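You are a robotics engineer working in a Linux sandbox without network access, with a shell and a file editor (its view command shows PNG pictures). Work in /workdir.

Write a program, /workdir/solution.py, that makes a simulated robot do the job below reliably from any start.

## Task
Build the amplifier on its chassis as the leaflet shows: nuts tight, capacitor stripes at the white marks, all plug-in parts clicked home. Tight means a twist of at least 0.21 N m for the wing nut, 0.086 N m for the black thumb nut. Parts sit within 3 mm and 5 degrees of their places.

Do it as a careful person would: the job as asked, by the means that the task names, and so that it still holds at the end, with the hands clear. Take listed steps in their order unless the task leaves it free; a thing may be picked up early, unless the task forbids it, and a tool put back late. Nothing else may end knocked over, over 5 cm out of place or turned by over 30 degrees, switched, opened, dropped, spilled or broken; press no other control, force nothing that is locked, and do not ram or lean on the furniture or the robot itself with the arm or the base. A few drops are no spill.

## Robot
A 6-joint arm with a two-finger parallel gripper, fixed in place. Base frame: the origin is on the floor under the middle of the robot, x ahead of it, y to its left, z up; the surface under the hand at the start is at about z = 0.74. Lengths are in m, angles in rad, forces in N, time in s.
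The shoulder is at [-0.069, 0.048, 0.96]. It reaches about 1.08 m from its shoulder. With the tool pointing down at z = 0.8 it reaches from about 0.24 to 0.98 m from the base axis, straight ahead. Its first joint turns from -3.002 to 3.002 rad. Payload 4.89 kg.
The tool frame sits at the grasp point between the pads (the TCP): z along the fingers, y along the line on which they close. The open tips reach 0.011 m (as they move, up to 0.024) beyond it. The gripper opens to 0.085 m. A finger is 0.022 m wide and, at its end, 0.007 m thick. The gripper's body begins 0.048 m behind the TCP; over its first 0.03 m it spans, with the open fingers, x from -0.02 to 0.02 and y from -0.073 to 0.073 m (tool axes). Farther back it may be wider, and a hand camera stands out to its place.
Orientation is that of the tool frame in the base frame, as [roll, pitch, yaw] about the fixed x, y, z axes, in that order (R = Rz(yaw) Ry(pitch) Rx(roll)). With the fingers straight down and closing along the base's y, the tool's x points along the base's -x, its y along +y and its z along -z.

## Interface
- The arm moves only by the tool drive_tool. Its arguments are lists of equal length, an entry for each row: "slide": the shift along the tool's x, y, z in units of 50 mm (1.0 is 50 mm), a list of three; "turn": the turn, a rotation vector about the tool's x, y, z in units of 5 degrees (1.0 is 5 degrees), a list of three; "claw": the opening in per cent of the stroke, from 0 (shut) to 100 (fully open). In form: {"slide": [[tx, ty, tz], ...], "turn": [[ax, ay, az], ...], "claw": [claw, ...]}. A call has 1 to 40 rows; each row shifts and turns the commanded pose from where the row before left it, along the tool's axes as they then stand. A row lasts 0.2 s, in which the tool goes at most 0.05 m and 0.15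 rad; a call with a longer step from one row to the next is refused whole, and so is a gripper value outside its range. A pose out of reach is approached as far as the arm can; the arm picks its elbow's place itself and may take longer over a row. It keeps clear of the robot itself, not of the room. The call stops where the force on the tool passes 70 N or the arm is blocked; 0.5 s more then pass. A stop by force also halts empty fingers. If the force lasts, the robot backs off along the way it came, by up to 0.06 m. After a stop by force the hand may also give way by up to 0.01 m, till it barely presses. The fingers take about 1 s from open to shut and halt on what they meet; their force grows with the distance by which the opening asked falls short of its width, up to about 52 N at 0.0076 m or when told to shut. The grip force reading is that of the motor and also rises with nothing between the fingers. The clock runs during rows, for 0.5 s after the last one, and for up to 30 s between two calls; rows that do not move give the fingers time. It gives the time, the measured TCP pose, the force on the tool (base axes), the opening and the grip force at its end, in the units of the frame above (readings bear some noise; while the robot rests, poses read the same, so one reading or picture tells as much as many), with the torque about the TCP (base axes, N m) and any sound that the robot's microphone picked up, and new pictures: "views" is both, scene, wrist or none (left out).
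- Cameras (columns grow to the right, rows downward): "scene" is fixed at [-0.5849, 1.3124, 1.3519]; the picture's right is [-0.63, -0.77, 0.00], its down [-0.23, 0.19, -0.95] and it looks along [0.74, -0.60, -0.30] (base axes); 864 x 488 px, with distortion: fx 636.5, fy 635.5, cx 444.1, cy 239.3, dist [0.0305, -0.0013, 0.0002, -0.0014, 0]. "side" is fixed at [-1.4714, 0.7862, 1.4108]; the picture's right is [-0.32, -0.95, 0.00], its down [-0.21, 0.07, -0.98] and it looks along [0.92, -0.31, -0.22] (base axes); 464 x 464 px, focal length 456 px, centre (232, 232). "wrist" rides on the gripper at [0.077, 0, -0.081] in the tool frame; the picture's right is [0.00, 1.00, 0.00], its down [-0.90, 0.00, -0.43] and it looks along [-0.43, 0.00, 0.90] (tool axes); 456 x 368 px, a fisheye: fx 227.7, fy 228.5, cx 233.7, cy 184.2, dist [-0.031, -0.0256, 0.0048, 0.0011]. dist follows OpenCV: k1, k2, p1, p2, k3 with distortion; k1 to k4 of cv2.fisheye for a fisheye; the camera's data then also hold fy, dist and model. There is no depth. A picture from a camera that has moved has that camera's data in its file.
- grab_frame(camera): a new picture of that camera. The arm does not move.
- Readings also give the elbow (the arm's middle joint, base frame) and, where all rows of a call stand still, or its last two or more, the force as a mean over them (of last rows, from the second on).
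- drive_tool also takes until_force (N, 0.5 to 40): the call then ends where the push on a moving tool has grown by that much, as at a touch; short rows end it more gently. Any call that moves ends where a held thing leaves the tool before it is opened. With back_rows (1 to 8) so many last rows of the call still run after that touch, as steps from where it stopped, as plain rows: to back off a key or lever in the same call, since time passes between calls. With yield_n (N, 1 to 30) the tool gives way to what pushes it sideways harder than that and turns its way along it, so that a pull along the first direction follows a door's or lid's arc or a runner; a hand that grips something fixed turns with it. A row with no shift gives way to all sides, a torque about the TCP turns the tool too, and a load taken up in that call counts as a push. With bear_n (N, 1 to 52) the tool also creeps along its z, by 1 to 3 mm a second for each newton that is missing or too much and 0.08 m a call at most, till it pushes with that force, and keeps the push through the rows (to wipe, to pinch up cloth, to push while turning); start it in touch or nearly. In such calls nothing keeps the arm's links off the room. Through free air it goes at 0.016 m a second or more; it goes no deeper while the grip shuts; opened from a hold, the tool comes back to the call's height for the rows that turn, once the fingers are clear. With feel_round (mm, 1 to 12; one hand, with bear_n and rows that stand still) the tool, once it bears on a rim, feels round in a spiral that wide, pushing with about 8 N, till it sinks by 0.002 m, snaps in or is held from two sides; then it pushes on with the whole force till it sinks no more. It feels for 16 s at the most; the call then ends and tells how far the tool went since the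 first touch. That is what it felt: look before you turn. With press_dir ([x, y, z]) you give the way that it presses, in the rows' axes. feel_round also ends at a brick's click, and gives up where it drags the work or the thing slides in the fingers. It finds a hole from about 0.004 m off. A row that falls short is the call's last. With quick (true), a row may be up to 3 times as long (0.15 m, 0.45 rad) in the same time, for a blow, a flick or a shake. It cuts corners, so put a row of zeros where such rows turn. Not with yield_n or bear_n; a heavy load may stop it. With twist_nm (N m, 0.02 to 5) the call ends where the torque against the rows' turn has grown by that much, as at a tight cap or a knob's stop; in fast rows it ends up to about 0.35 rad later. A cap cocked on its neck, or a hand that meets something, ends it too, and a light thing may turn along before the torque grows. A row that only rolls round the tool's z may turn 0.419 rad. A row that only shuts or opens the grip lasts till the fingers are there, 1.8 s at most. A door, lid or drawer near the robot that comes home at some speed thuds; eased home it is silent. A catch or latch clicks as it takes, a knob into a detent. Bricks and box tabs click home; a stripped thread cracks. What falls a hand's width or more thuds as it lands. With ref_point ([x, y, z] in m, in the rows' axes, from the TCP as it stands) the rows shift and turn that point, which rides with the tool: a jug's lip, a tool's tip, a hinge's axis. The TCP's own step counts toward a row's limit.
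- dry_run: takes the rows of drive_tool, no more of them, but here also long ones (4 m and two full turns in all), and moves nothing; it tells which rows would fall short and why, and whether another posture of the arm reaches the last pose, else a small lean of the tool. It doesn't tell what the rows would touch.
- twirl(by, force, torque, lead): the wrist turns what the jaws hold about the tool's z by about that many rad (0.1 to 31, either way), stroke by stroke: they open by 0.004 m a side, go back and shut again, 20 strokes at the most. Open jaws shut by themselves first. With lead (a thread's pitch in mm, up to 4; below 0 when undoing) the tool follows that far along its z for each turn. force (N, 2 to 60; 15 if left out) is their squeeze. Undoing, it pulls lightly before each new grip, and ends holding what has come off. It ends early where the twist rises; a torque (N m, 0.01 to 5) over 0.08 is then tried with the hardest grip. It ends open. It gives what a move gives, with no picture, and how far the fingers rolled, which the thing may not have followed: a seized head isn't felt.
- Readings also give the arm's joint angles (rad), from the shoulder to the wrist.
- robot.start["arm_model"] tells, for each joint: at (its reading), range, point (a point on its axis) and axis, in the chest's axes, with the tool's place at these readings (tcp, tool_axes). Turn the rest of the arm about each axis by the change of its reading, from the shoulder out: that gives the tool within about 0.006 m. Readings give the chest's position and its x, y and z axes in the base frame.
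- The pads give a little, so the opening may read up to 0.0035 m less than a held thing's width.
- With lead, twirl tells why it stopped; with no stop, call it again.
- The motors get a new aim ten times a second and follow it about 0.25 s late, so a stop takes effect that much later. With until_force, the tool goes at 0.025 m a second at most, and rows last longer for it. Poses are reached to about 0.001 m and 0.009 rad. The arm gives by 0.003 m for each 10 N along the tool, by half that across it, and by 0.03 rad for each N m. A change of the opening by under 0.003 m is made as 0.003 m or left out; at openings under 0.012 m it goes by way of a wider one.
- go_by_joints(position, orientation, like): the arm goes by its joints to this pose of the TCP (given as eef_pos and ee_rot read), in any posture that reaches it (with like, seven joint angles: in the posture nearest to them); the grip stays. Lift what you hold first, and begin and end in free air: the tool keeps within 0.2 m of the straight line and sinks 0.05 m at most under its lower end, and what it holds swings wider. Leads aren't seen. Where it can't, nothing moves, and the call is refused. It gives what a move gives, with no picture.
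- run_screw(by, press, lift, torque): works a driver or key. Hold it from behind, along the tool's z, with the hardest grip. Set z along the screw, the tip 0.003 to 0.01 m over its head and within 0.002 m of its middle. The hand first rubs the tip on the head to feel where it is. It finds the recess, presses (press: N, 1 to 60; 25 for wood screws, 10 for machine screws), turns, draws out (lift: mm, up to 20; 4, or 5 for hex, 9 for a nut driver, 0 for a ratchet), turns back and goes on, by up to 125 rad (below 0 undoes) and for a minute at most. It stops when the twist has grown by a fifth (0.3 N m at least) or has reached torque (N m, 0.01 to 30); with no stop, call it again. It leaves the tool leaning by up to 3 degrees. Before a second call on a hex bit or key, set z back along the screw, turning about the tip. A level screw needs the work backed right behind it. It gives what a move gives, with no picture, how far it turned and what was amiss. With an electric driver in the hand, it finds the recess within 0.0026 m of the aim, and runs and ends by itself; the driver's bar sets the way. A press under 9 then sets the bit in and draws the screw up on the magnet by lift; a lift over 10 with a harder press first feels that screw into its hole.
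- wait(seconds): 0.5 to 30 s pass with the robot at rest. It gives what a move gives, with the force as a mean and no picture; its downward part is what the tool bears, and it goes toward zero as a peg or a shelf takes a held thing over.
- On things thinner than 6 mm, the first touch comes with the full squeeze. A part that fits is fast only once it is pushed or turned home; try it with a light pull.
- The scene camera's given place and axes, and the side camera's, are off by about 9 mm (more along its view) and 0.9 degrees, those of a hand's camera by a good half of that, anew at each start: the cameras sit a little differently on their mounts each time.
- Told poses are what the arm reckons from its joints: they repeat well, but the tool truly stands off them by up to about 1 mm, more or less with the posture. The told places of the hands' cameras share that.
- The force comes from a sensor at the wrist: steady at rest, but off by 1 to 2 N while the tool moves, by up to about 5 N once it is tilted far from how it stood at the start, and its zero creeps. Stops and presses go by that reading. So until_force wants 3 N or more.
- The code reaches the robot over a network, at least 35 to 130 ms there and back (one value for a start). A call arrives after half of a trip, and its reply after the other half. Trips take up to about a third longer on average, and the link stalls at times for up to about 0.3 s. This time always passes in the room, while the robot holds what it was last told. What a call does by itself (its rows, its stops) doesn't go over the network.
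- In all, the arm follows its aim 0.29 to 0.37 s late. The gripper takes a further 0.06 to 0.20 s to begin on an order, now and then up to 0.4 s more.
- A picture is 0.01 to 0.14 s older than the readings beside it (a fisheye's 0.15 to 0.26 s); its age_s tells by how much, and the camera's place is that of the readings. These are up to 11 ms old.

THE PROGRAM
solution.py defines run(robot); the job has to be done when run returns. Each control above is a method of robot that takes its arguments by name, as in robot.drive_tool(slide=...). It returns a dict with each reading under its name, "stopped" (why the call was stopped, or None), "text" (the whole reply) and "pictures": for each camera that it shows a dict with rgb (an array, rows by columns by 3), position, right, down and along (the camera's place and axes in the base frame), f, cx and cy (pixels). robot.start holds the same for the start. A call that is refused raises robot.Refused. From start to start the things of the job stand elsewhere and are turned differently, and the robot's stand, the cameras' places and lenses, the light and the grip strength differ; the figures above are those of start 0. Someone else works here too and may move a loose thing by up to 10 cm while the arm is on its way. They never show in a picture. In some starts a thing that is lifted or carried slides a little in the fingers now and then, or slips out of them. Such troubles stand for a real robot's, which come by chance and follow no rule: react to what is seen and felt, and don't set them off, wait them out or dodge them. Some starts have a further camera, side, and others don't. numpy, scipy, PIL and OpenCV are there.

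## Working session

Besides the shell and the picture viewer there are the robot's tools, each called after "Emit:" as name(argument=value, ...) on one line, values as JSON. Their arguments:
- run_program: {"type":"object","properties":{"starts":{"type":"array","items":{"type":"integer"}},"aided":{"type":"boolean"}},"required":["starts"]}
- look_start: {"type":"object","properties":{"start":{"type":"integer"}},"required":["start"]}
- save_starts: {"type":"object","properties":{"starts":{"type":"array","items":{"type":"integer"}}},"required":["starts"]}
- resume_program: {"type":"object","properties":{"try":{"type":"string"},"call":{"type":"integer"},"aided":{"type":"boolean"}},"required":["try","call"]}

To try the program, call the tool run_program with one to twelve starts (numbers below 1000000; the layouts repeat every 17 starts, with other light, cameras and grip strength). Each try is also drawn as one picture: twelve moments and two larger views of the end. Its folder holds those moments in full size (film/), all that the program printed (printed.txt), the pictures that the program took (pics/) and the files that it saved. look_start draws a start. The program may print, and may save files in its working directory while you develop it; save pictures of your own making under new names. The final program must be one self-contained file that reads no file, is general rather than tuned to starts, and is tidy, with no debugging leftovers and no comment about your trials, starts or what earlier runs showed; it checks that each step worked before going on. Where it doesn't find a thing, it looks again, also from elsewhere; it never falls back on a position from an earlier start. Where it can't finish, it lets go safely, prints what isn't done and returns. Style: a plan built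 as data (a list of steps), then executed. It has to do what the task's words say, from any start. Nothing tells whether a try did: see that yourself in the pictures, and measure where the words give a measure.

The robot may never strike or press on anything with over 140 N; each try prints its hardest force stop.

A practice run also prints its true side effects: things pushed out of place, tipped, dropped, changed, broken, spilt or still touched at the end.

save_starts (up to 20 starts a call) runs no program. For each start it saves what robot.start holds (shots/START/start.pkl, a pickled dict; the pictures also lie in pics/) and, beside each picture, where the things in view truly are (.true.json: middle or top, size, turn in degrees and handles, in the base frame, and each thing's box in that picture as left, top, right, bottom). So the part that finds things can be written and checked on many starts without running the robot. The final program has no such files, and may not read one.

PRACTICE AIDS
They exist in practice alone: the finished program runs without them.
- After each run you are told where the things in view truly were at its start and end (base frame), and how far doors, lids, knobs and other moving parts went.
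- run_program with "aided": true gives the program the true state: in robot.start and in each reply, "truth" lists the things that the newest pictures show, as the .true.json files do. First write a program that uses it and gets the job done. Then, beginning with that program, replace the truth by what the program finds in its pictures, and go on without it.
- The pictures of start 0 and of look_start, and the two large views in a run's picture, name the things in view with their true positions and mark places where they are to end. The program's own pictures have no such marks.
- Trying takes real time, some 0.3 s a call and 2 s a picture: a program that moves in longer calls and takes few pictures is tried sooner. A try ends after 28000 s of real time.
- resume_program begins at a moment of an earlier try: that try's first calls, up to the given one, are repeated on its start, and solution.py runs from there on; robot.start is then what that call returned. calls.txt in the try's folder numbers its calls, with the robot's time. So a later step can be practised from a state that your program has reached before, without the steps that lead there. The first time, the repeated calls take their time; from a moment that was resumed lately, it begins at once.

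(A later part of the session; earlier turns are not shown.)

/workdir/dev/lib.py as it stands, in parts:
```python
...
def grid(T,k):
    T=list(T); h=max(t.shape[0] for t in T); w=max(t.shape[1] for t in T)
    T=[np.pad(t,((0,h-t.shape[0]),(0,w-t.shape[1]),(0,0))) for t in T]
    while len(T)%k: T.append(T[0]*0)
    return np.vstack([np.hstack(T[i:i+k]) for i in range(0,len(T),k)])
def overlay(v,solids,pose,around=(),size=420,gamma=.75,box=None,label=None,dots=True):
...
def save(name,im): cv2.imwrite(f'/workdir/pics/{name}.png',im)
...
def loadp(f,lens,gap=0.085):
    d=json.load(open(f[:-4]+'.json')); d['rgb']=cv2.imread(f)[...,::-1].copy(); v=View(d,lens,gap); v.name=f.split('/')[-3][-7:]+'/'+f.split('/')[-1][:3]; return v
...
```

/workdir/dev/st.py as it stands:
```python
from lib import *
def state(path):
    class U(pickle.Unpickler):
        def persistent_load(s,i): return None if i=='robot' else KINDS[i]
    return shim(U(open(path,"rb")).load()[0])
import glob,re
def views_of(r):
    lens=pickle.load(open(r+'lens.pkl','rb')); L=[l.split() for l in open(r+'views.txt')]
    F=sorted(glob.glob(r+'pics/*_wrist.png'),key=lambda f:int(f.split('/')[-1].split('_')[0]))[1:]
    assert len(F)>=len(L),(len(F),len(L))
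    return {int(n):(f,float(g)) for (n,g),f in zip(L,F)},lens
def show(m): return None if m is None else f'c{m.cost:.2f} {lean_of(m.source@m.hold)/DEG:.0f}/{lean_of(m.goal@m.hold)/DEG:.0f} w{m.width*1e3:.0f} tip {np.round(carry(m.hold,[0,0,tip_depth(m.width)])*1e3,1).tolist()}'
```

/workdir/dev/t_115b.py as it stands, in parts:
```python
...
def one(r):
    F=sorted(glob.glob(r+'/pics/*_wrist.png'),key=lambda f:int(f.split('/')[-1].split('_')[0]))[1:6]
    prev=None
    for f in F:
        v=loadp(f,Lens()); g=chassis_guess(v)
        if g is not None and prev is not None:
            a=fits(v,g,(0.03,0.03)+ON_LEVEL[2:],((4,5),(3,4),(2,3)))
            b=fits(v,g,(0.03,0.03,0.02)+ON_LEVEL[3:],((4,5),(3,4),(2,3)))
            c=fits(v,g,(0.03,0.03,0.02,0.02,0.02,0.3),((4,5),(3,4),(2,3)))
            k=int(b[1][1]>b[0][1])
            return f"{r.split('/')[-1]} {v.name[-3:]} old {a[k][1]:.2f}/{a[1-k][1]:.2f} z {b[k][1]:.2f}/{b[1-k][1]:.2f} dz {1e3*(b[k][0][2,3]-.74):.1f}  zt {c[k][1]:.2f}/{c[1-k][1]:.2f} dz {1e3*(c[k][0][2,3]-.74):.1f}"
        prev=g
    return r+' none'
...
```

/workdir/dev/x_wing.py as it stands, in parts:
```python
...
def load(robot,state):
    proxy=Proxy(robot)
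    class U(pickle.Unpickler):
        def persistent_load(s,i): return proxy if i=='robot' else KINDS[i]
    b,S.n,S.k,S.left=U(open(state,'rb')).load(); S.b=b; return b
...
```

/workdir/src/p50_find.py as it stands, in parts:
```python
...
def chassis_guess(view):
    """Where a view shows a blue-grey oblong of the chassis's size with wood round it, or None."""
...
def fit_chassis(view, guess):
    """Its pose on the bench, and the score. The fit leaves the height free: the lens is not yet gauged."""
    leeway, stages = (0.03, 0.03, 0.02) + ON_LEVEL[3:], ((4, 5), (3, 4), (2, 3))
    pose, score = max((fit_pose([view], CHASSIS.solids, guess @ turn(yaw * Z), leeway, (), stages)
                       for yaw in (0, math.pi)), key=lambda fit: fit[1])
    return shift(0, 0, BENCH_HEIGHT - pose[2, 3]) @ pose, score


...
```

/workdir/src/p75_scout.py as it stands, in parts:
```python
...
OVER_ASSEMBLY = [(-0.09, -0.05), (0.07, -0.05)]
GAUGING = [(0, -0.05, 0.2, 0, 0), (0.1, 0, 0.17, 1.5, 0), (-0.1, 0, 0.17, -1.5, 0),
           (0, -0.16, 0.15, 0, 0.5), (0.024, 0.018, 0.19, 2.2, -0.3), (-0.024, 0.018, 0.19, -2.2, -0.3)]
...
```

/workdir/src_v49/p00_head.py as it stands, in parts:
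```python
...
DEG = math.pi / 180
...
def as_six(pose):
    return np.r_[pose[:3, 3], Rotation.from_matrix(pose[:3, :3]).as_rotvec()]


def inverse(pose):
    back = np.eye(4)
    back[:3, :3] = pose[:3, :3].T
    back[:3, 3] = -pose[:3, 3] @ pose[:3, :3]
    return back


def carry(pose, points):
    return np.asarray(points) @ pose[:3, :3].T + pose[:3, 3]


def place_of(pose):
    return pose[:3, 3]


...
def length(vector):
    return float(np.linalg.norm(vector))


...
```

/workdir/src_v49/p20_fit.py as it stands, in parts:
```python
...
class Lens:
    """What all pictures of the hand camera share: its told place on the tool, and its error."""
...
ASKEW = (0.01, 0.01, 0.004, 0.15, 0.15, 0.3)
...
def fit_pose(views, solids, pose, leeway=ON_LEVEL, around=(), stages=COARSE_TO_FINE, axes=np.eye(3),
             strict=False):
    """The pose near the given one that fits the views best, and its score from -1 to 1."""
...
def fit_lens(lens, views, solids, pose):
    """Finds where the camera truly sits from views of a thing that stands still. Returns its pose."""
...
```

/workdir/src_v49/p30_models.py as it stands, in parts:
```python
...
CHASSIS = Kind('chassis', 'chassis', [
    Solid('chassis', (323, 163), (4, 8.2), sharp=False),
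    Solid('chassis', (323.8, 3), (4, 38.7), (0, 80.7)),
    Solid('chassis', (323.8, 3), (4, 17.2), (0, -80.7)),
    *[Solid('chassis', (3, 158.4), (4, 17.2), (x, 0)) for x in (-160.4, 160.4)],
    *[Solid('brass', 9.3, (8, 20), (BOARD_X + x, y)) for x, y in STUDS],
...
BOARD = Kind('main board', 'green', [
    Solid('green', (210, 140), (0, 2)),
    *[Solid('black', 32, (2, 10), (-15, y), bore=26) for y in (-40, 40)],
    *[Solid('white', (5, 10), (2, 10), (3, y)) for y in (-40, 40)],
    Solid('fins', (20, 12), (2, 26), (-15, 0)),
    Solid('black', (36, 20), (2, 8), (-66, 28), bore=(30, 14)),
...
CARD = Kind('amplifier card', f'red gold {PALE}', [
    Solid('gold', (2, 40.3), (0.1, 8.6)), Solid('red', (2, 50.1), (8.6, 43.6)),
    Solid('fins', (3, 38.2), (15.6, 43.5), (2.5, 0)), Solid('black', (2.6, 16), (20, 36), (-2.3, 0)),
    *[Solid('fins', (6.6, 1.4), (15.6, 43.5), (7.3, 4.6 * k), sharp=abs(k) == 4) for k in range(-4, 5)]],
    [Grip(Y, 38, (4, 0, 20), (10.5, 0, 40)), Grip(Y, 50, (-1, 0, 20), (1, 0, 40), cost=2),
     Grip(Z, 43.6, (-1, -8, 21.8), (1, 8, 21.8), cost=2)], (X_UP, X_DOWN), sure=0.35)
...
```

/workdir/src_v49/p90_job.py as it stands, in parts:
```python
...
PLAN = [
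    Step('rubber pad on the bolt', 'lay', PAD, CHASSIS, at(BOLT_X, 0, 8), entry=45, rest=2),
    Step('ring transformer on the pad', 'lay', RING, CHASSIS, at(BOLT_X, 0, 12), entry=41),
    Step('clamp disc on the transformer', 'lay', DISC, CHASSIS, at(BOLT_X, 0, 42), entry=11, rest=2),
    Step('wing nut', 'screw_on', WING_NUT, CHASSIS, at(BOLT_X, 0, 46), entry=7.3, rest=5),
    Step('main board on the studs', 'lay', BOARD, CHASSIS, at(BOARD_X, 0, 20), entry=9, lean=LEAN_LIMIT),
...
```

```bash
cd /workdir/dev; grep -n "GAUGING =" -A6 ../src/p75*.py; grep -n "OVER_ASSEMBLY =" -A2 ../src/p75*.py; grep -n "def take_stock" -A30 ../src/p75*.py; cat > t_116.py <<'E'
from st import *
r='/workdir/runs/058_start116'
F=sorted(glob.glob(r+'/pics/*_wrist.png'),key=lambda f:int(f.split('/')[-1].split('_')[0]))
T=[]
for f in F[-24:]:
    im=cv2.imread(f); cv2.putText(im,f.split('/')[-1],(3,14),0,.5,(255,255,255),1); T.append(cv2.resize(im,None,fx=.55,fy=.55,interpolation=cv2.INTER_AREA))
save('l116',grid(T,6))
E
python t_116.py
```

```text
9:GAUGING = [(0, -0.05, 0.2, 0, 0), (0.1, 0, 0.17, 1.5, 0), (-0.1, 0, 0.17, -1.5, 0),
10-           (0, -0.16, 0.15, 0, 0.5), (0.024, 0.018, 0.19, 2.2, -0.3), (-0.024, 0.018, 0.19, -2.2, -0.3)]
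11-BIG = [BOARD, PAD, DISC, RING, COVER, CONTROL, CARD, CAPACITOR, CARD_RACK]
12-SMALL = [RELAY, FUSE, WING_NUT, THUMB_NUT, ORANGE_KNOB, GREY_KNOB]
13-SIGHT = np.array([-0.35, 0, 0.937])
14-
15-
8:OVER_ASSEMBLY = [(-0.09, -0.05), (0.07, -0.05)]
9-GAUGING = [(0, -0.05, 0.2, 0, 0), (0.1, 0, 0.17, 1.5, 0), (-0.1, 0, 0.17, -1.5, 0),
10-           (0, -0.16, 0.15, 0, 0.5), (0.024, 0.018, 0.19, 2.2, -0.3), (-0.024, 0.018, 0.19, -2.2, -0.3)]
35:    def take_stock(self):
36-        self.pilot.go([above(self.arm.aim, max(0, HIGH - self.arm.aim[2, 3]))])
37-        overview = self.find_chassis()
38-        self.stock = self.survey(SURVEY, 0.33)
39-        views = self.stock + [overview]
40-        self.map_bench(views)
41-        self.gauge_lens(overview)
42-        self.map_bench(views)
43-        for kinds in [[kind] for kind in BIG] + [SMALL]:
44-            self.enter(views, kinds)
45-        self.enter_stand()
46-
47-    def enter_stand(self):
48-        """The stand is as pale as the bench, but the two parts on its posts tell where it is."""
49-        posts = [thing.middle for thing in self.world.things
50-                 if thing.kind in (PAD, DISC) and thing.middle[2] > self.world.level + 0.01]
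51-        if len(posts) == 2 and abs(length(posts[1] - posts[0]) - 0.085) < 0.006:
52-            place = shift(*np.mean(posts, 0)[:2], self.world.level)
53-            self.world.add(Thing(STAND, place @ turn(heading(posts[1] - posts[0]) * Z)))
54-
55-    def within_reach(self, tool):
56-        """The tool's pose, drawn towards the robot as far as needed; None if that does not help."""
57-        inward = np.r_[unit(self.arm.kinematics.base[:2] - tool[:2, 3]), 0]
58-        for step in np.arange(0, 0.3, 0.015):
59-            if self.planner.view_posture(shift(*step * inward) @ tool) is not None:
60-                return shift(*step * inward) @ tool
61-        return None
62-
63-    def find_chassis(self):
64-        """Looks round from high up, and returns a view from over the chassis."""
65-        for out, bearing in itertools.product((0.42, 0.62), (35, -15, 80, -60, 120, -105, 160, -150)):
```

View /workdir/pics/l116.png

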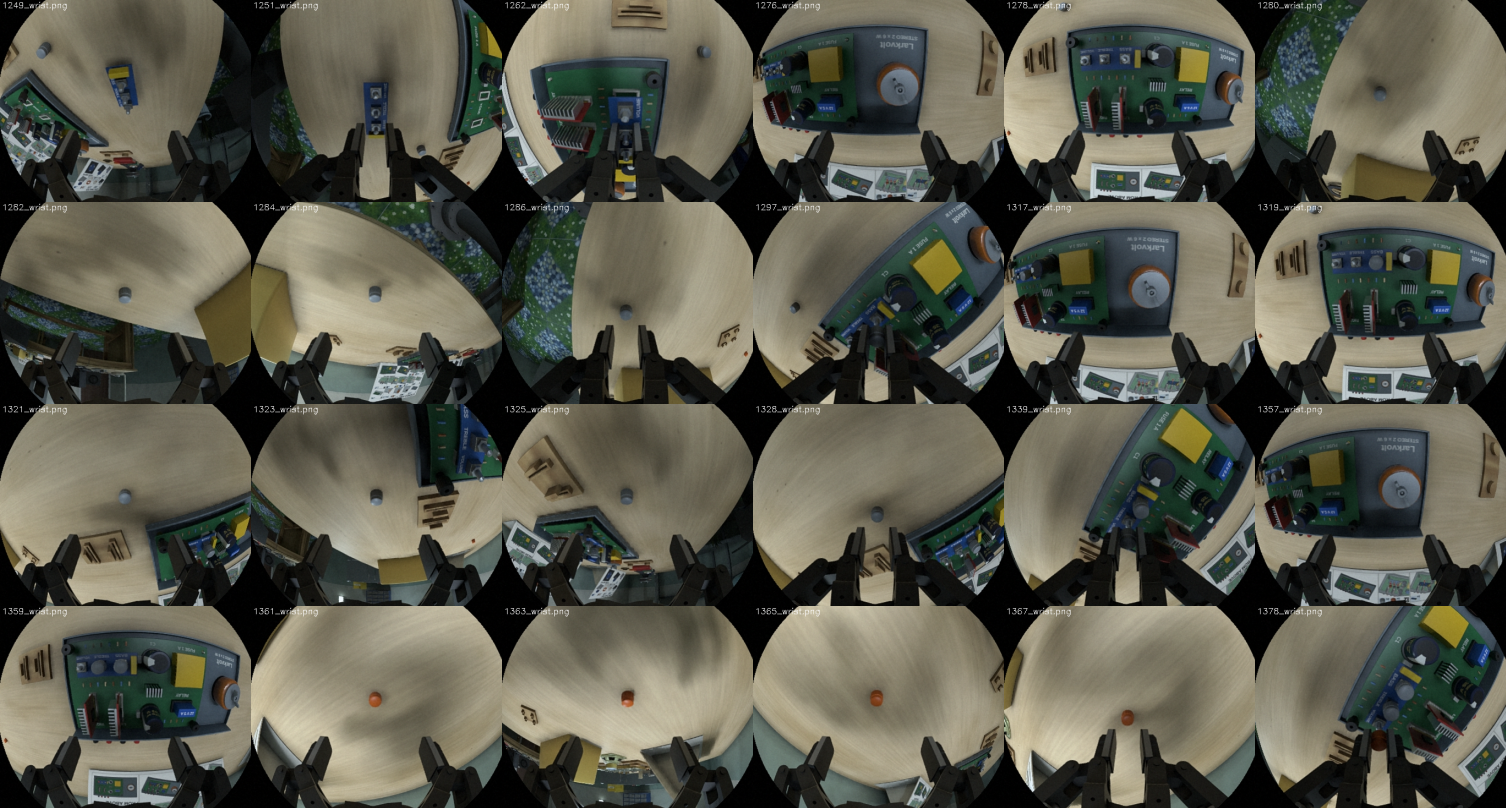

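```bash
cd /workdir/dev; cat > ver.py <<'E'
from st import *
def pics(r): return sorted(glob.glob(r+'/pics/*_wrist.png'),key=lambda f:int(f.split('/')[-1].split('_')[0]))
def gauge(r):
    F=pics(r); lens=Lens(); prev=None
    for i,f in enumerate(F[1:12],1):
        v=loadp(f,lens); g=chassis_guess(v)
        if g is not None and prev is not None:
            C,s=fit_chassis(v,g)
            if s>.3: break
        prev=g
    V=[v]
    for f in F[i+1:i+26]:
        w=loadp(f,lens); e=carry(inverse(C),w.eye)
        if any(length(e[:2]-(x,y))<.004 and h-.004<e[2]<h+.1 for x,y,h,_,_ in GAUGING) and len(V)<7: V.append(w)
    return lens,fit_lens(lens,V,CHASSIS.solids,C),F
def records(F,lens,C):
    R=[]
    for f in F[30:]:
        d=json.load(open(f[:-4]+'.json')); e=carry(inverse(C),np.array(d['position']))
        if any(length(e-(x,y,.2))<.012 for x,y in OVER_ASSEMBLY): R.append(f)
    return R
if __name__=='__main__':
    r='/workdir/runs/058_start116'
    lens,C,F=gauge(r); print(as_six(lens.error))
    R=records(F,lens,C); V=[loadp(f,lens) for f in R[-2:]]+[loadp(r+'/pics/1262_wrist.png',lens,.02),loadp(r+'/pics/1297_wrist.png',lens,.014),loadp(r+'/pics/1378_wrist.png',lens,.014)]
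    B,s=fit_pose(V[:2],BOARD.solids,C@PLAN[4].seat,ASKEW); print('board',as_six(inverse(C@PLAN[4].seat)@B),s)
    T=[]
    others=[(st.kind.solids,B@st.seat) for st in PLAN[9:16]]
    for st in PLAN[13:15]:
        P,s=fit_pose(V,CARD.solids,B@st.seat,ASKEW,[(BOARD.solids,B)]+[o for o in others if length(place_of(o[1])-place_of(B@st.seat))>.001])
        x=as_six(inverse(B@st.seat)@P); print(st.name,x[:3]*1e3,x[3:]/DEG,s)
        T+=[overlay(v,CARD.solids,P,dots=False) for v in V[1:]]
    save('c116',grid(T,4))
E
python ver.py
```

```text
[ 0.003  -0.005   0.0076 -0.0065  0.0139 -0.0011]
board [-0.0011 -0.0018 -0.0002 -0.0005  0.0012  0.    ] -0.393362154017729
left amplifier card [-0.0944  0.4469  1.037 ] [ 0.5566 -0.3445  0.1109] 0.3213651551196268
right amplifier card [ 0.1359 -0.0169  0.3892] [-0.1427 -0.9024  0.0223] 0.329533659261749
```

View /workdir/pics/c116.png

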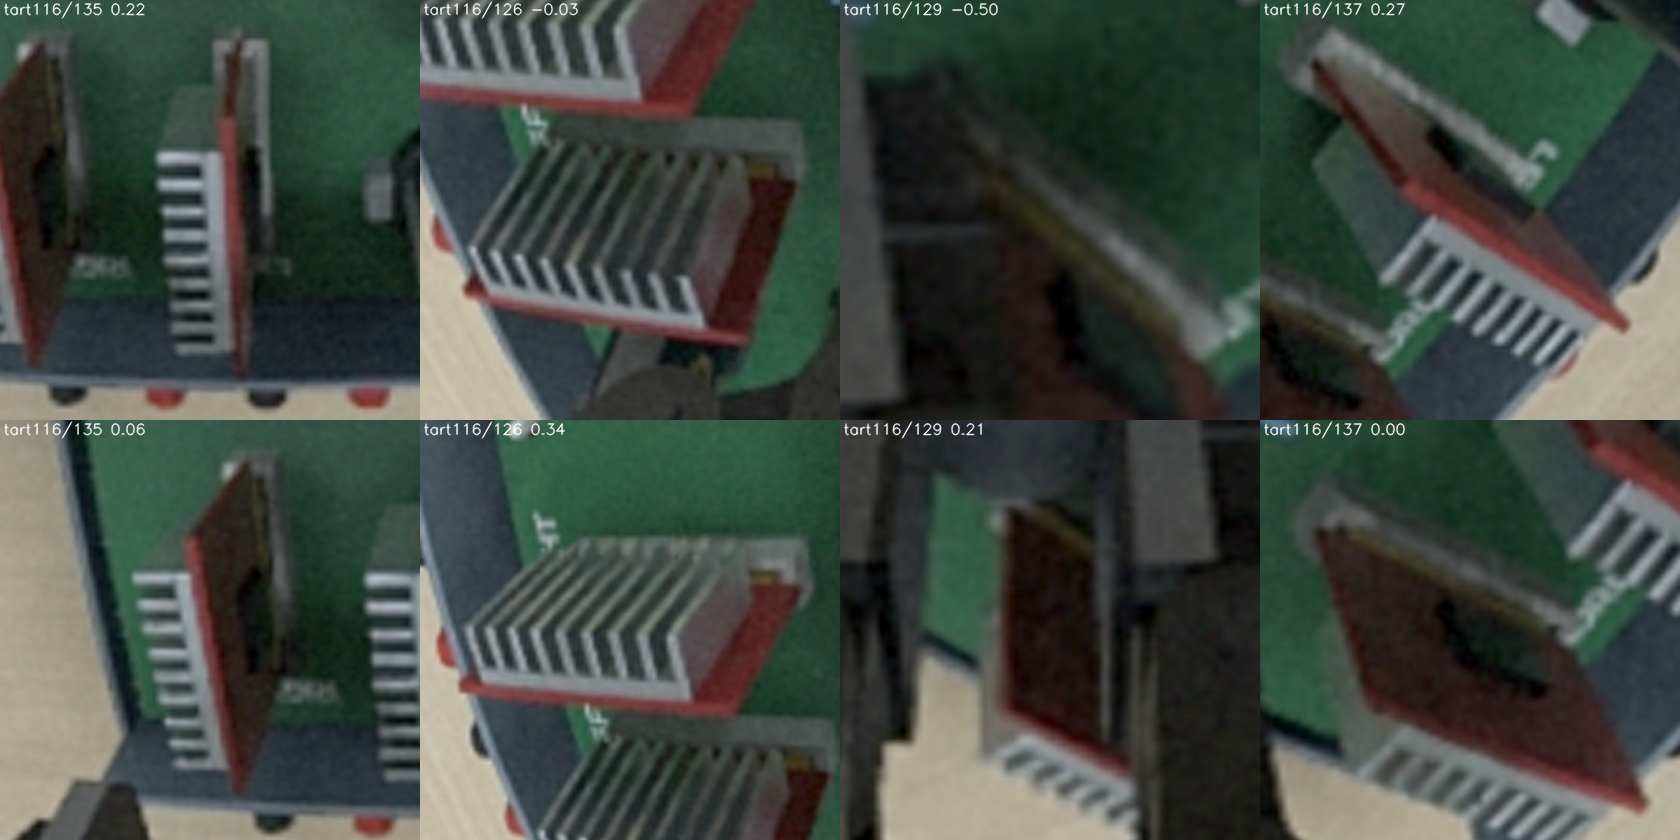

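```bash
cd /workdir; grep -H -E "Setback|Giving|Not done" runs/04[5-9]_*/printed.txt runs/05*/printed.txt | grep -v start115 | sed 's/runs\///; s/\/printed.txt//' | cut -c1-150 | uniq -c | tail -70; grep -l "not where it was" runs/*/printed.txt
```

```text
      1 046_start75:Setback: the fingers did not close on the clamp disc.
      1 046_start75:Setback: the arm stopped: stopped in row 26: the held thing left the tool; the commanded pose is now the measured one.
      1 046_start75:Setback: the arm stopped: stopped in row 3: the force on the tool passed its limit at 258 N (the readings are from after the stop); the co
      5 046_start75:Setback: no control board is to be seen.
      1 046_start75:Not done: control board, left grey knob, middle grey knob, orange knob.
      1 046_start76:Setback: the main board does not lie as it did.
      1 046_start77:Setback: the fuse does not click home.
      1 046_start77:Setback: there is no room to grip the fuse.
      2 046_start77:Setback: no fuse is to be seen.
      1 046_start77:Setback: the fuse does not lie as it did.
      1 046_start77:Setback: there is no room to grip the fuse.
      1 046_start77:Not done: front fuse, relay, fuse cover, back capacitor, front capacitor, left amplifier card, right amplifier card, control board, left g
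      1 058_start106:Setback: the arm stopped: stopped in row 4: the held thing left the tool; the commanded pose is now the measured one.
      1 058_start111:Setback: the arm stopped: stopped in row 12: the held thing left the tool; the commanded pose is now the measured one.
      1 058_start113:Setback: the amplifier card has slid in the fingers.
runs/050_start105/printed.txt
runs/052_start100/printed.txt
```

```bash
cd /workdir; sed -n 16,34p src/p75*.py; sed -n 176,300p src/p75*.py; grep -n "def move_assembly" -A14 src/p60*.py; grep -n "def best_oblong" -A26 src/p50*.py
```

```text
def camera_at(point, yaw, lean=0.0):
    """The pose of the tool that puts its camera at a point."""
    tool = pointing_down((0, 0, 0), yaw, lean)
    return shift(*point - carry(tool, place_of(CAMERA_IN_TOOL))) @ tool


class Scout:
    """Looks for things with the hand camera and enters them in the world.

    fall is where the hand was when it lost a part, as long as that part is not picked up again.
    A fallen part shows against earlier views: records of the assembly, and those of the stock.
    """

    def __init__(self, pilot, counts):
        self.pilot, self.counts = pilot, counts
        self.arm, self.world, self.planner = pilot.arm, pilot.world, pilot.planner
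        self.chassis = None
        self.fall, self.records, self.stock = None, [], []

        for thing in sorted(found, key=lambda thing: -thing.likeness):
            if all(length((other.middle - thing.middle)[:2]) > 0.6 * kind.radius for other in seen):
                seen.append(thing)
                yield thing

    def look_closely(self, thing, lean, yaw=None):
        """A close view of a thing with about this lean, and heading if one is given; or None."""
        point, options = thing.middle, []
        roll = self.arm.reply['joint angles'][-1]
        distance = 0.165 + 0.5 * max(0, thing.kind.radius - 0.03)
        headings = np.arange(24) * 15 * DEG
        for towards, tilt, more in itertools.product(headings, (0, 0.25, 0.5, 0.75), (0, 0.05)):
            tool = pointing_down((0, 0, 0), towards, tilt)
            eye = point - (distance + more) * tool[:3, :3] @ SIGHT
            tool = camera_at(eye, towards, tilt)
            angles = self.planner.view_posture(tool)
            if angles is not None:
                line = point + np.outer(np.arange(0.02, 0.12, 0.008), unit(eye - point))
                hidden = self.world.room(line, 0.006, [thing]).min() < 0
                astray = 0.1 * abs(angles[5] - roll) if yaw is None else abs(wrapped(towards - yaw))
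                cost = 2 * abs(tilt - lean) + 10 * more + astray + 0.04 * angles[5] ** 2 + 2 * hidden
                options.append((cost, tool))
        for _, tool in sorted(options, key=lambda option: option[0])[:12]:
            if self.pilot.can_reach(tool):
                return self.pilot.look_from(tool)
        return None

    def identify(self, thing, views):
        """Corrects a thing's kind and pose by what views show in its place, and sets its merit."""
        around, found = self.world.around(thing), []
        for kind in SMALL if thing.kind in SMALL and not thing.handled else [thing.kind]:
            for rest, stance in itertools.product(kind.rests, kind.stances):
                level = self.world.level + rest
                likeness, pose = recognise_in_turn(views, kind, thing.middle, level, 0.008, around, [stance])
                pose, fit = fit_pose(views, kind.solids, pose, around=around)
                found.append((likeness + fit - clash(kind, pose, around), fit, kind, pose))
        thing.merit, fit, thing.kind, thing.pose = max(found, key=lambda option: option[0])
        if len(views) > 1:
            askew, better = fit_pose(views, thing.kind.solids, thing.pose, ASKEW, around, WIDE_TO_FINE)
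            thing.merit += max(0, better - fit - 0.15)
            if better > fit + 0.3 and length(as_six(inverse(thing.pose) @ askew)[3:]) > 6 * DEG:
                thing.pose = askew

    def locate(self, thing, views):
        """Finds how a fallen part lies, be it on or against something else, and sets its merit."""
        kind, point = thing.kind, thing.middle
        around, reach = self.world.around(thing), 0.006 + 0.3 * kind.radius
        merit, pose = borne_out(views, kind, thing.pose, ASKEW, around)
        found = [(merit - 0.15, pose)]
        levels = [level for deck, level in self.world.decks()
                  if deck is not thing and deck.covers(point, kind.radius)]
        if not self.chassis.covers(point, -kind.radius):
            levels.append(self.world.level)
        stable = kind.stances + kind.tumbles
        for stances in (stable, tumbled(kind))[:len(views)]:
            guesses = [recognise_in_turn(views, kind, point, level, reach, around, [stance])
                       for stance, level in itertools.product(stances, levels)]
            for _, guess in sorted(guesses, key=lambda guess: -guess[0])[:10]:
                if stances is stable:
                    found.append(borne_out(views, kind, guess, ON_LEVEL, around))
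                if len(views) > 1:
                    merit, pose = borne_out(views, kind, guess, ASKEW, around)
                    found.append((merit - 0.15, pose))
            thing.merit, thing.pose = max(found, key=lambda option: option[0])
            if thing.merit > kind.sure + 0.45:
                break

    def refit(self, thing, views):
        """Refines the pose of a thing that is known well."""
        around = self.world.around(thing)
        if thing.kind is CAPACITOR:
            thing.pose = by_stripe(views, thing.pose)
        thing.pose, _ = fit_pose(views, thing.kind.solids, thing.pose, around=around)
        if thing.kind is CAPACITOR:
            thing.pose = by_stripe(views, thing.pose)

    def examine(self, thing):
        """Looks at a thing from above and aslant, and returns the views."""
        kind, pose, views = thing.kind, thing.pose, [self.look_closely(thing, 0)]
        if views[0] is None:
            thing.merit = 0.0
            return []
        judge = self.locate if thing.fell else self.identify
        judge(thing, views)
        yaw = heading(thing.middle - views[0].eye) + math.copysign(1.5, self.arm.reply['joint angles'][-1])
        if abs(thing.pose[2, 2]) < 0.5 and kind.cylinder and (kind is CAPACITOR or thing.fell):
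            yaw = heading(thing.pose[:3, 2])
        views += filter(None, [self.look_closely(thing, 0.5, yaw + more) for more in (0, math.pi)])
        judge(thing, views)
        if thing.kind is CAPACITOR:
            self.refit(thing, views)
        if not thing.doubted:
            self.accept(thing, views)
        elif not thing.fell:
            if thing.merit < 0.6 * thing.kind.sure:
                thing.kind, thing.pose = kind, pose
            if all(paints_at(view, thing.middle) == BENCH for view in views):
                self.world.things.remove(thing)
            elif kind in SMALL:
                self.world.disclaim(thing)
            self.enter(views, [kind])
        return views

    def accept(self, thing, views):
        """Gives a thing its place, and refines the poses of its neighbours."""
        for rival in self.world.rivals(thing):
            self.world.things.remove(rival)
        if not thing.fell:
            self.world.claim(thing)
        for other in self.world.things:
            if (other is not thing and not other.fitted and other.kind is not LEAFLET
                    and other.covers(thing.middle, thing.kind.radius + 0.035)):
                pose, fit = fit_pose(views, other.kind.solids, other.pose, ON_LEVEL,
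                                     self.world.around(other), WIDE_TO_FINE)
                if fit > 0.15:
                    other.pose = pose

    def searches(self):
        """Sets of views, ever more thorough."""
        if self.fall is None:
            yield self.survey(SURVEY, 0.3, 0.5)
        else:
            nearest = sorted(self.stock, key=lambda view: length(view.eye - self.fall))
            yield self.revisit(nearest[:3] + self.records)
            yield self.revisit(nearest[3:])
75:    def move_assembly(self, member, pose):
76-        """Moves the chassis and all that is fitted to it so that one of them comes to a pose."""
77-        change = pose @ inverse(member.pose)
78-        for thing in self.things:
79-            if thing.fitted:
80-                thing.pose = change @ thing.pose
81-
82-    def decks(self):
83-        """The broad things on which a part may land, each with the height of its main face."""
84-        return [(thing, carry(thing.pose, thing.kind.solids[0].corners)[:, 2].max()) for thing in self.things
85-                if thing.kind.radius > 0.025 and thing.kind is not LEAFLET and not thing.doubted]
86-
87-    def scene(self, point, without=(), within=0.08):
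88-        """The models that may show near a point."""
89-        return [(thing.kind.solids, thing.pose) for thing in self.things if thing not in without
241:def best_oblong(filled, bare, pitch, half, yaws, open_back=False):
242-    """The score, cell and yaw of the oblong that is best filled and has a bare rim round it."""
243-    reach = int((length(half) + 0.03) / pitch)
244-    offsets = np.mgrid[-reach:reach + 1, -reach:reach + 1].T * pitch
245-    found = []
246-    for yaw in yaws:
247-        local = offsets @ turn(yaw * Z)[:2, :2]
248-        beyond = (np.abs(local) - half).max(-1)
249-        rim = (beyond > 0.003) & (beyond < 0.025) & (local[..., 1] < (half[1] if open_back else 1))
250-        inside, rim = np.float32((beyond < 0) / (beyond < 0).sum()), np.float32(rim / rim.sum())
251-        score = (cv2.filter2D(np.float32(filled), -1, inside - rim)
252-                 * np.minimum(1, 2 * cv2.filter2D(np.float32(bare), -1, rim)))
253-        found.append((score.max(), np.unravel_index(score.argmax(), score.shape), yaw))
254-    return max(found)
255-
256-
257-def chassis_guess(view):
258-    """Where a view shows a blue-grey oblong of the chassis's size with wood round it, or None."""
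259-    cells = level_cells(shift(*view.eye[:2], BENCH_HEIGHT + 0.012), (-0.65, -0.65), (0.65, 0.65), 0.005)
260-    paints = paints_at(view, cells)
261-    score, cell, yaw = best_oblong(np.isin(paints, paint_numbers('chassis grey steel navy blue fins')),
262-                                   paints == BENCH, 0.005, (0.162, 0.082), np.arange(60) * 3 * DEG)
263-    return shift(*cells[cell][:2], BENCH_HEIGHT) @ turn(yaw * Z) if score > 0.45 else None
264-
265-
266-def fit_chassis(view, guess):
267-    """Its pose on the bench, and the score. The fit leaves the height free: the lens is not yet gauged."""
```

```bash
cd /workdir; grep -H -E "Setback|Giving|Not done" runs/04[7-9]_*/printed.txt runs/05[0-7]*/printed.txt | head -5; head -c 600 runs/050_start105/printed.txt; echo; grep -n "not where it was" -B3 -A3 runs/050_start105/printed.txt runs/052_start100/printed.txt | cut -c1-220; sed -n 300,345p src/p75*.py; sed -n 1,75p src/p60*.py
```

```text
161 the arm stopped: stopped in row 7: the held thing left the tool; the commanded p
848 the fuse does not click home.
864 the fuse does not come up in the fingers.
1257 the arm stopped: TEST DROP: the held thing left the tool.
1389 the main board is not where it was.
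1425 the main board is not where it was.
1458 the arm stopped: stopped in row 12: the held thing left the tool; the commanded 
1459 FAILED left amplifier card
1650 left: 0  real 3798

runs/050_start105/printed.txt-2-848 the fuse does not click home.
runs/050_start105/printed.txt-3-864 the fuse does not come up in the fingers.
runs/050_start105/printed.txt-4-1257 the arm stopped: TEST DROP: the held thing left the tool.
runs/050_start105/printed.txt:5:1389 the main board is not where it was.
runs/050_start105/printed.txt:6:1425 the main board is not where it was.
runs/050_start105/printed.txt-7-1458 the arm stopped: stopped in row 12: the held thing left the tool; the commanded 
runs/050_start105/printed.txt-8-1459 FAILED left amplifier card
runs/050_start105/printed.txt-9-1650 left: 0  real 3798
--
runs/052_start100/printed.txt-2-234 the fuse does not click home.
runs/052_start100/printed.txt-3-235 FAILED back fuse
runs/052_start100/printed.txt-4-309 the fuse does not click home.
runs/052_start100/printed.txt:5:356 the main board is not where it was.
runs/052_start100/printed.txt-6-368 FAILED front fuse
            yield self.revisit(nearest[3:])
        yield self.survey(SWEEP, 0.22)

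    def candidates(self, kind):
        """What may be a part of this kind: things that are known, then what searches turn up, then
        what may have been mistaken or wrongly doubted."""
        def known(wanted, count):
            for _ in range(count):
                things = [thing for thing in self.world.things
                          if not thing.fitted and thing not in tried and wanted(thing)]
                if things:
                    tried.append(max(things, key=lambda thing: thing.likeness))
                    yield tried[-1]

        tried, alike = [], SMALL if kind in SMALL else [kind]
        yield from known(lambda thing: thing.kind is kind and not thing.doubted, 6)
        for views in self.searches():
            for _ in range(2):
                self.enter(views, [kind])
                yield from known(lambda thing: thing.kind is kind and not thing.doubted, 2)
            yield from known(lambda thing: thing.kind in alike and thing.merit is None, 12)
            doubted = [thing for thing in self.world.things if thing.kind in alike and thing.doubted]
            yield from sorted(doubted, key=lambda thing: -thing.merit)[:2]

    def fallen_candidates(self, kind):
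        """What may be the part that fell: what was last taken for it, and what searches turn up."""
        last = [thing for thing in self.world.things if thing.fell and not thing.fitted]
        elusive = [thing for thing in last if len(self.world.snags_at(thing.middle)) > 1]
        yield from (thing for thing in last if thing not in elusive)
        for views in self.searches():
            yield from itertools.islice(self.suspects(views, kind), 3)
            while elusive:
                yield elusive.pop()

    def confirm(self, thing, kind, share=1.0):
        """Close views of a thing, if they bear out its kind with a share of the usual merit."""
        self.world.things = [thing] + [other for other in self.world.things if other is not thing
                                       and (other.fitted or not (other.fell and thing.fell))]
        views = self.examine(thing)
        return views if thing.kind is kind and thing.merit >= share * kind.sure else None

    def find(self, kind):
        """The loose parts of this kind that close views bear out, each with those views.

        A fallen part may lie half hidden, so the best of the doubted ones comes last.
        """
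# ---------------------------------------------------------------- what is known to stand where

@dataclass(eq=False)
class Thing:
    """likeness: how well the search bore it out; merit: how well close views did, if there were any;
    handled: it has been in the hand, so its kind is certain; fell: it has fallen, so it may lie anyhow."""
    kind: Kind
    pose: np.ndarray
    fitted: bool = False
    likeness: float = 1.0
    merit: float = None
    handled: bool = False
    fell: bool = False

    @property
    def doubted(self):
        return self.merit is not None and self.merit < self.kind.sure

    @property
    def middle(self):
        return self.kind.middle_at(self.pose)

    def outline(self):
        return cv2.convexHull(np.float32(carry(self.pose, self.kind.corners)[:, :2]))

    def covers(self, point, margin):
        return cv2.pointPolygonTest(self.outline(), (float(point[0]), float(point[1])), True) > -margin

    def overlaps(self, other):
        outlines = [np.float32(thing.outline() / MM) for thing in (self, other)]
        return cv2.intersectConvexConvex(*outlines)[0] > 0.1 * min(map(cv2.contourArea, outlines))


class World:
    """The things with a model, and the relief of all else.

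    claims are the places in the relief that things account for; snags, the tool's poses in which a
    grip has just failed.
    """

    FAR = 0.03

    def __init__(self):
        self.things, self.claims, self.snags = [], [], []
        self.level = BENCH_HEIGHT
        self.relief = self.roofs = None

    def start_from(self, relief):
        self.things, self.claims = [], []
        self.relief, self.level = relief, relief.frame[2, 3]

    def add(self, thing):
        self.things.append(thing)
        self.claim(thing)

    def claim(self, thing):
        self.claims.append((thing, thing.kind, thing.pose))
        self.update_relief()

    def disclaim(self, thing):
        self.claims = [claim for claim in self.claims if claim[0] is not thing]
        self.update_relief()

    def update_relief(self):
        self.relief.leave_out(claim[1:] for claim in self.claims)
        discs = [cv2.getStructuringElement(cv2.MORPH_ELLIPSE, (n, n)) for n in (3, 11, 21)]
        self.roofs = [cv2.dilate(self.relief.heights, disc) for disc in discs]

    def on_bench(self, point):
        return self.relief.at(self.relief.bench, point)

    def fitted(self, kind):
        return next(thing for thing in self.things if thing.fitted and thing.kind is kind)

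    def move_assembly(self, member, pose):
```

```bash
cd /workdir; cat dev/job.py; cat src/p70*.py
```

```text
"""dev wrapper: logs, overlays, states for resuming"""
import lib, io, traceback, builtins
from lib import *
S=G(dict(seen={},n=0,clock=0,truth=[],fits=[],b=None,k=0,t0=time.time(),hook=None,drop=False,times=4,pdrop=0,drops={},rng=np.random.default_rng()))
def log(*a): open('log.txt','a').write(f'{S.n} '+' '.join(str(x) for x in a)+'\n')
def r1(x,k=1): return np.round(np.array(x,float)*k,1).tolist()
class Proxy:
    def __init__(s,r): s.r=r; s.start=r.start; s.Refused=r.Refused
    def __getattr__(s,name):
        def call(**k):
            drop=name=='drive_tool' and S.drop and len(k['claw'])>=7
            if drop:
                n=len(k['claw']); i=int(S.rng.integers(0,max(1,n-5))); S.drop=False; k['claw']=(k['claw'][:i]+[min(100,S.b.handler.move.opening/STROKE*100+30)]*40)[:min(n,i+7)]
                for a in ('slide','turn'): k[a]=k[a][:len(k['claw'])]
            S.n+=1; o=getattr(s.r,name)(**k); S.last=o
            if drop or 'left the tool' in (o.get('stopped') or ''): S.seen={}
            if drop: o['stopped']='TEST DROP: the held thing left the tool'
            S.clock=o.get('clock',S.clock)
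            if name=='grab_frame': S.truth=o.get('truth',[]); S.pic=S.n; S.seen.update({(u['name'],*np.round(u['centre'],2)):u for u in S.truth})
            if o.get('stopped') and 'twist_nm' not in k: log('  stop:',o['stopped'][:60],r1(o['ft_force']),o['finger_gap'])
            if o.get('heard'): log('  heard:',o['heard'])
            return o
        return call
_fit=lib.fit_pose
def fit_pose_(views,solids,pose,leeway=ON_LEVEL,around=(),*a,**k):
    if k.get('strict'): return _fit(views,solids,pose,leeway,around,*a,**k)
    P,f=_fit(views,solids,pose,leeway,around,*a,**k); S.fits.append((views,solids,pose,P,f,around)); del S.fits[:-5]; return P,f
lib.fit_pose=fit_pose_
def draw(name,views,solids,P,around):
    try: cv2.imwrite(f'o{S.n:04d}_{name.replace(" ","")}.jpg',np.hstack([overlay(v,solids,P,around,size=300,label=f'{S.n} {name}') for v in views]))
    except Exception as e: log('draw',e)
def vs_truth(t):
    c=[u for u in S.truth if length(np.array(u['centre'])-t.middle)<.025]
    if not c: return ''
    u=min(c,key=lambda u:length(np.array(u['centre'])-t.middle)); return f"| true {u['name'][-9:]} d{r1(t.middle-u['centre'],1e3)} tilt {u['tilt']}"+(f" dyaw {(heading(t.pose[:3,0])/DEG-u['yaw']+180)%360-180:.1f}" if t.kind is CAPACITOR and u['tilt']<9 else '')
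def wrap(cls,name):
    def deco(f):
        old=getattr(cls,name); setattr(cls,name,lambda s,*a,**k:f(old,s,*a,**k))
    return deco
def inch(s,p): return r1(carry(inverse(S.b.scout.chassis.pose),p),1e3)
@wrap(Pilot,'travel')
def _(old,s,*a,**k):
    if s.held and S.pdrop and not S.drops.get(S.left) and S.rng.random()<S.pdrop: S.drop=True
    armed=S.drop
    try: return old(s,*a,**k)
    finally:
        if armed and not S.drop: S.drops[S.left]=1
        S.drop=False
@wrap(Arm,'look')
def _(old,s):
    v=old(s); v.name=str(S.n); open('views.txt','a').write(f'{S.n} {v.gap}\n'); return v
@wrap(Scout,'take_stock')
def _(old,s):
    old(s); pickle.dump(s.arm.lens,open('lens.pkl','wb')); log('stock',round(time.time()-S.t0),'s level',r1(s.world.level-.74,1e3),'mount',r1(as_six(s.arm.lens.error),1e3),[(t.kind.name[:7],round(float(t.likeness),2)) for t in s.world.things])
@wrap(Scout,'examine')
def _(old,s,t):
    k,m,p0=t.kind,t.middle,t.pose; V=old(s,t)
    if t.fell: P_(open(f'ex{S.n:04d}.pkl','wb')).dump((S.b,V,t,p0,list(S.truth)))
    log(f' examine {k.name}->{t.kind.name} merit {t.merit:.2f} at',inch(s,t.middle),'moved',r1(t.middle-m,1e3),'z',r1(t.pose[2,:3]),'DOUBT'*bool(t.doubted),vs_truth(t))
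    draw('ex '+t.kind.name,V,t.kind.solids,t.pose,s.world.scene(t.middle,[t])); return V
@wrap(Scout,'enter')
def _(old,s,views,kinds):
    before=list(s.world.things); t0=time.time(); old(s,views,kinds)
    if S.k: log(' enter',len(views),'views',kinds[0].name,[(round(float(t.likeness),2),inch(s,t.middle)) for t in s.world.things if t not in before],f'{time.time()-t0:.0f}s')
@wrap(Scout,'revisit')
def _(old,s,e):
    V=old(s,e); log('  FALL at',inch(s,s.fall),'truly',[(inch(s,np.array(u['centre'])),u['tilt']) for u in S.seen.values() if TRUE.get(u['name']) is PLAN[S.left].kind])
    P_(open(f"fall{S.n:04d}.pkl","wb")).dump((S.b,V,PLAN[S.left].kind,list(S.seen.values()))); return V
View.__getstate__=lambda s:{**s.__dict__,'images':{},'paints':None}
@wrap(Handler,'take')
def _(old,s,t,m,views):
    log(f' take cost {m.cost:.2f} lean {lean_of(m.source@m.hold)/DEG:.0f}/{lean_of(m.goal@m.hold)/DEG:.0f} w{m.width*1e3:.0f} tip',r1(carry(m.hold,[0,0,tip_depth(m.width)]),1e3)); old(s,t,m,views)
    V,so,P0,P,f,ar=S.fits[-1]; log('   hover',r1(t.kind.middle_at(P)-t.kind.middle_at(P0),1e3),f'{f:.2f} last {Edges(V[-1],so,P,ar).score():.2f} gap',s.arm.gap,'F',r1(s.arm.force))
@wrap(Handler,'measure_hold')
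def _(old,s,v):
    S.fits.clear()
    try: return old(s,v)
    finally:
        k=s.pilot.held.kind; txt=[]
        for V,so,P0,P,f,ar in S.fits:
            R=v.tool[:3,:3].T; txt+=[r1(R@(k.middle_at(P)-k.middle_at(P0)),1e3),r1(R@as_six(P@inverse(P0))[3:],1/DEG),f'{f:.2f}']
        if S.fits: draw('hold '+k.name,V,so,S.fits[0][3],ar); log('  hold',*txt,vs_truth(Thing(k,S.fits[0][3])))
@wrap(Builder,'line_up')
def _(old,s,step,base,seat):
    try:
        S.goal=g=old(s,step,base,seat); e=inverse(g)@s.handler.held_pose; log('  lined up: off',r1((step.kind.middle_at(s.handler.held_pose)-step.kind.middle_at(g))@base.pose[:3,:3],1e3)[:2],r1(as_six(e)[3:],1e3)); return g
    finally:
        V,so,P0,P,f,ar=S.fits[-1] if S.fits else [None]*6
        if so is base.kind.solids: log('  base',r1((place_of(P@seat)-place_of(P0@seat))@P[:3,:3],1e3),f'{f:.2f}'); draw('base',V,so,P,ar)
@wrap(Handler,'sink')
def _(old,s,depth,limit,step,*more):
    L=[]; go=s.pilot.go; z0=s.arm.pose[2,3]
    def go_(*a,**k):
        go(*a,**k); h=(s.held_pose[2,3]-S.goal[2,3]) if s.pilot.held and limit!=2 else s.arm.pose[2,3]-z0
        L.append(f'{h*1e3:.1f}:{s.push:.0f}'+('*' if s.snapped else ''))
    s.pilot.go=go_
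    try: old(s,depth,limit,step,*more)
    finally: del s.pilot.go; log('  sink',' '.join(L[-22:]),'F',r1(s.arm.force))
@wrap(Handler,'shove')
def _(old,s,way,*a):
    L=[]; go=s.pilot.go; p0=place_of(s.arm.pose)
    def go_(*a,**k):
        go(*a,**k); L.append(f'{(place_of(s.arm.pose)-p0)@way*1e3:.1f}:{-s.arm.force@way:.0f}({s.push:.0f})'+('*' if s.snapped else ''))
    s.pilot.go=go_
    try: old(s,way,*a)
    finally: del s.pilot.go; log('  shove',' '.join(L))
@wrap(Handler,'feel_round')
def _(old,s,f):
    p=s.held_pose; old(s,f); log('  FEEL',r1((place_of(s.held_pose)-place_of(p))@S.b.scout.chassis.pose[:3,:3],1e3),f'h {(s.held_pose[2,3]-S.goal[2,3])*1e3:.1f} push {s.push:.0f}','snap'*s.snapped)
@wrap(Handler,'press')
def _(old,s,*a):
    log('  PRESS'); r=old(s,*a); log('  pressed',r); return r
@wrap(Builder,'stroke')
def _(old,s,*a):
    r=old(s,*a); log('  span',r1(r[1:],1/DEG)); return r
@wrap(Builder,'tighten')
def _(old,s,*a):
    T=[]; st=s.arm.steady_twist; s.arm.steady_twist=lambda:(T.append(st()),T[-1])[1]; r=None
    L=[]; fo=s.arm.follow
    def fo_(p,**k):
        ok=fo(p,**k)
        if p and k.get('loaded'): L.append(f"{'Q' if 'twist_nm' in k else ''}{s.arm.twist:.2f}{'' if ok else '!' if 'torque' in s.arm.stopped else '?'}")
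        return ok
    s.arm.follow=fo_
    try: r=old(s,*a); return r
    finally: del s.arm.steady_twist,s.arm.follow; log('  strokes',len(L),' '.join(L[-24:]),'F',r1(s.arm.force)); log('  turned',r and (round(r[0],1),r[1]),'twists',np.round(T,2).tolist()[-16:],len(T),'gap',s.arm.gap)
class P_(pickle.Pickler):
    def persistent_id(s,o):
        if isinstance(o,Kind): return o.name
        if isinstance(o,Proxy) or (callable(o) and getattr(o,'__name__','')=='take_'): return 'robot'
def dump(b):
    P_(open(f'st{S.n:04d}.pkl','wb')).dump((b,S.n,S.k,S.left))
@wrap(Builder,'do')
def _(old,s,step):
    S.k+=1; S.left=PLAN.index(step); dump(s); log(f'== {step.name} clock {S.clock:.0f} real {time.time()-S.t0:.0f}'); return old(s,step)
def print_(*a):
    t=' '.join(map(str,a))
    if not t.startswith('Done'): log('!!',t); builtins.print(S.n,t.replace('Setback: ','')[:80])
lib.print=print_
def run(robot,state=None,upto=None):
    proxy=Proxy(robot); left=list(PLAN)
    try:
        if state:
            class U(pickle.Unpickler):
                def persistent_load(s,i): return proxy if i=='robot' else KINDS[i]
            b,S.n,S.k,first=U(open(state,'rb')).load(); S.b=b; left=left[first:upto]; ok=True; shim(b)
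        else: S.b=b=Builder(proxy,PLAN); ok=b.attempt(b.scout.take_stock,times=2); left=left[:upto]
        if S.hook: S.hook(b)
        while ok and left:
            if not b.attempt(b.do,left[0],times=S.times):
                print_('FAILED',left[0].name)
                if left[0].kind in (BOARD,CONTROL) or b.pilot.held: break
                b.scout.fall=None; b.world.snags=[]
                for t in b.world.things: t.fell=False
                if left[0].kind in (PAD,RING,DISC): left[:]=[left[0]]+PLAN[4:]
            left.pop(0)
        if not left and upto: S.left=upto; dump(b); return
        b.leave(); print_('left:',len(left),left[0].name if left else '','real',round(time.time()-S.t0))
        if not left:
            v=b.pilot.look_from(b.scout.within_reach(camera_at(carry(b.scout.chassis.pose,(0,-.07,.25)),heading(b.scout.chassis.pose[:3,1])))); cv2.imwrite('final.png',v.raw[...,::-1])
    except Exception: print_('CRASH'); builtins.print(traceback.format_exc()[-700:]); log(traceback.format_exc())
# ---------------------------------------------------------------- going about

def above(pose, height):
    return shift(0, 0, height) @ pose


class Pilot:
    """Takes the hand, and what it holds, through the air. hold is the tool's pose in that thing's frame."""

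    def __init__(self, robot):
        self.arm = Arm(robot)
        self.world = World()
        self.planner = Planner(self.world, self.arm.kinematics)
        self.held = self.hold = None

    def go(self, poses, **options):
        if not self.arm.follow(poses, **options):
            raise Setback(f'the arm stopped: {self.arm.stopped}')

    def go_warily(self, pose, force=8):
        """A straight way that ends at a touch. One stop alone may come from the sensor's noise."""
        for _ in range(2):
            if self.arm.follow([pose], pace=0.005, rest=2, until_force=force):
                return True
        return False

    def balls(self, gap):
        """Balls round the fingers, as they are and at a gap, and round their load (tool frame)."""
        balls = [finger_balls(self.arm.gap), finger_balls(gap)]
        if self.held:
            points = carry(inverse(self.hold), self.held.kind.skin)
            balls.append(np.c_[points, np.full(len(points), 0.004)])
        return balls

    def clear_of(self, tool, balls):
        """The lowest pose straight over one of the tool in which the balls have room."""
        for _ in range(20):
            angles = self.arm.kinematics.joints(tool, -0.02)
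            if (angles is None or self.arm.kinematics.joints(above(tool, 0.005)) is None
                    or self.planner.body_room([angles], balls)[0] > 0.008):
                break
            tool = above(tool, 0.005)
        return tool

    def travel(self, goal, gap=None):
        """Goes to a pose in the air. On the way, empty fingers go to the gap if one is given."""
        balls = self.balls(self.arm.gap if gap is None else gap)
        first, last = self.clear_of(self.arm.aim, balls), self.clear_of(goal, balls)
        legs = self.planner.way(first, last, balls)
        if legs is None:
            raise Setback('there is no free way')
        if first is not self.arm.aim:
            self.go([first], pace=0.02, rest=1)
        if gap is not None:
            self.arm.claw = 100 * gap / STROKE
        self.go([pose for leg in legs for pose in leg + leg[-1:]], rest=2)
        if last is not goal and not self.go_warily(goal):
            raise Setback('the hand met something on its way down')

    def can_reach(self, tool):
        balls = self.balls(STROKE)
        return self.planner.way(self.clear_of(self.arm.aim, balls), tool, balls) is not None

    def look_from(self, tool):
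        self.travel(tool, STROKE)
        return self.arm.look()
```

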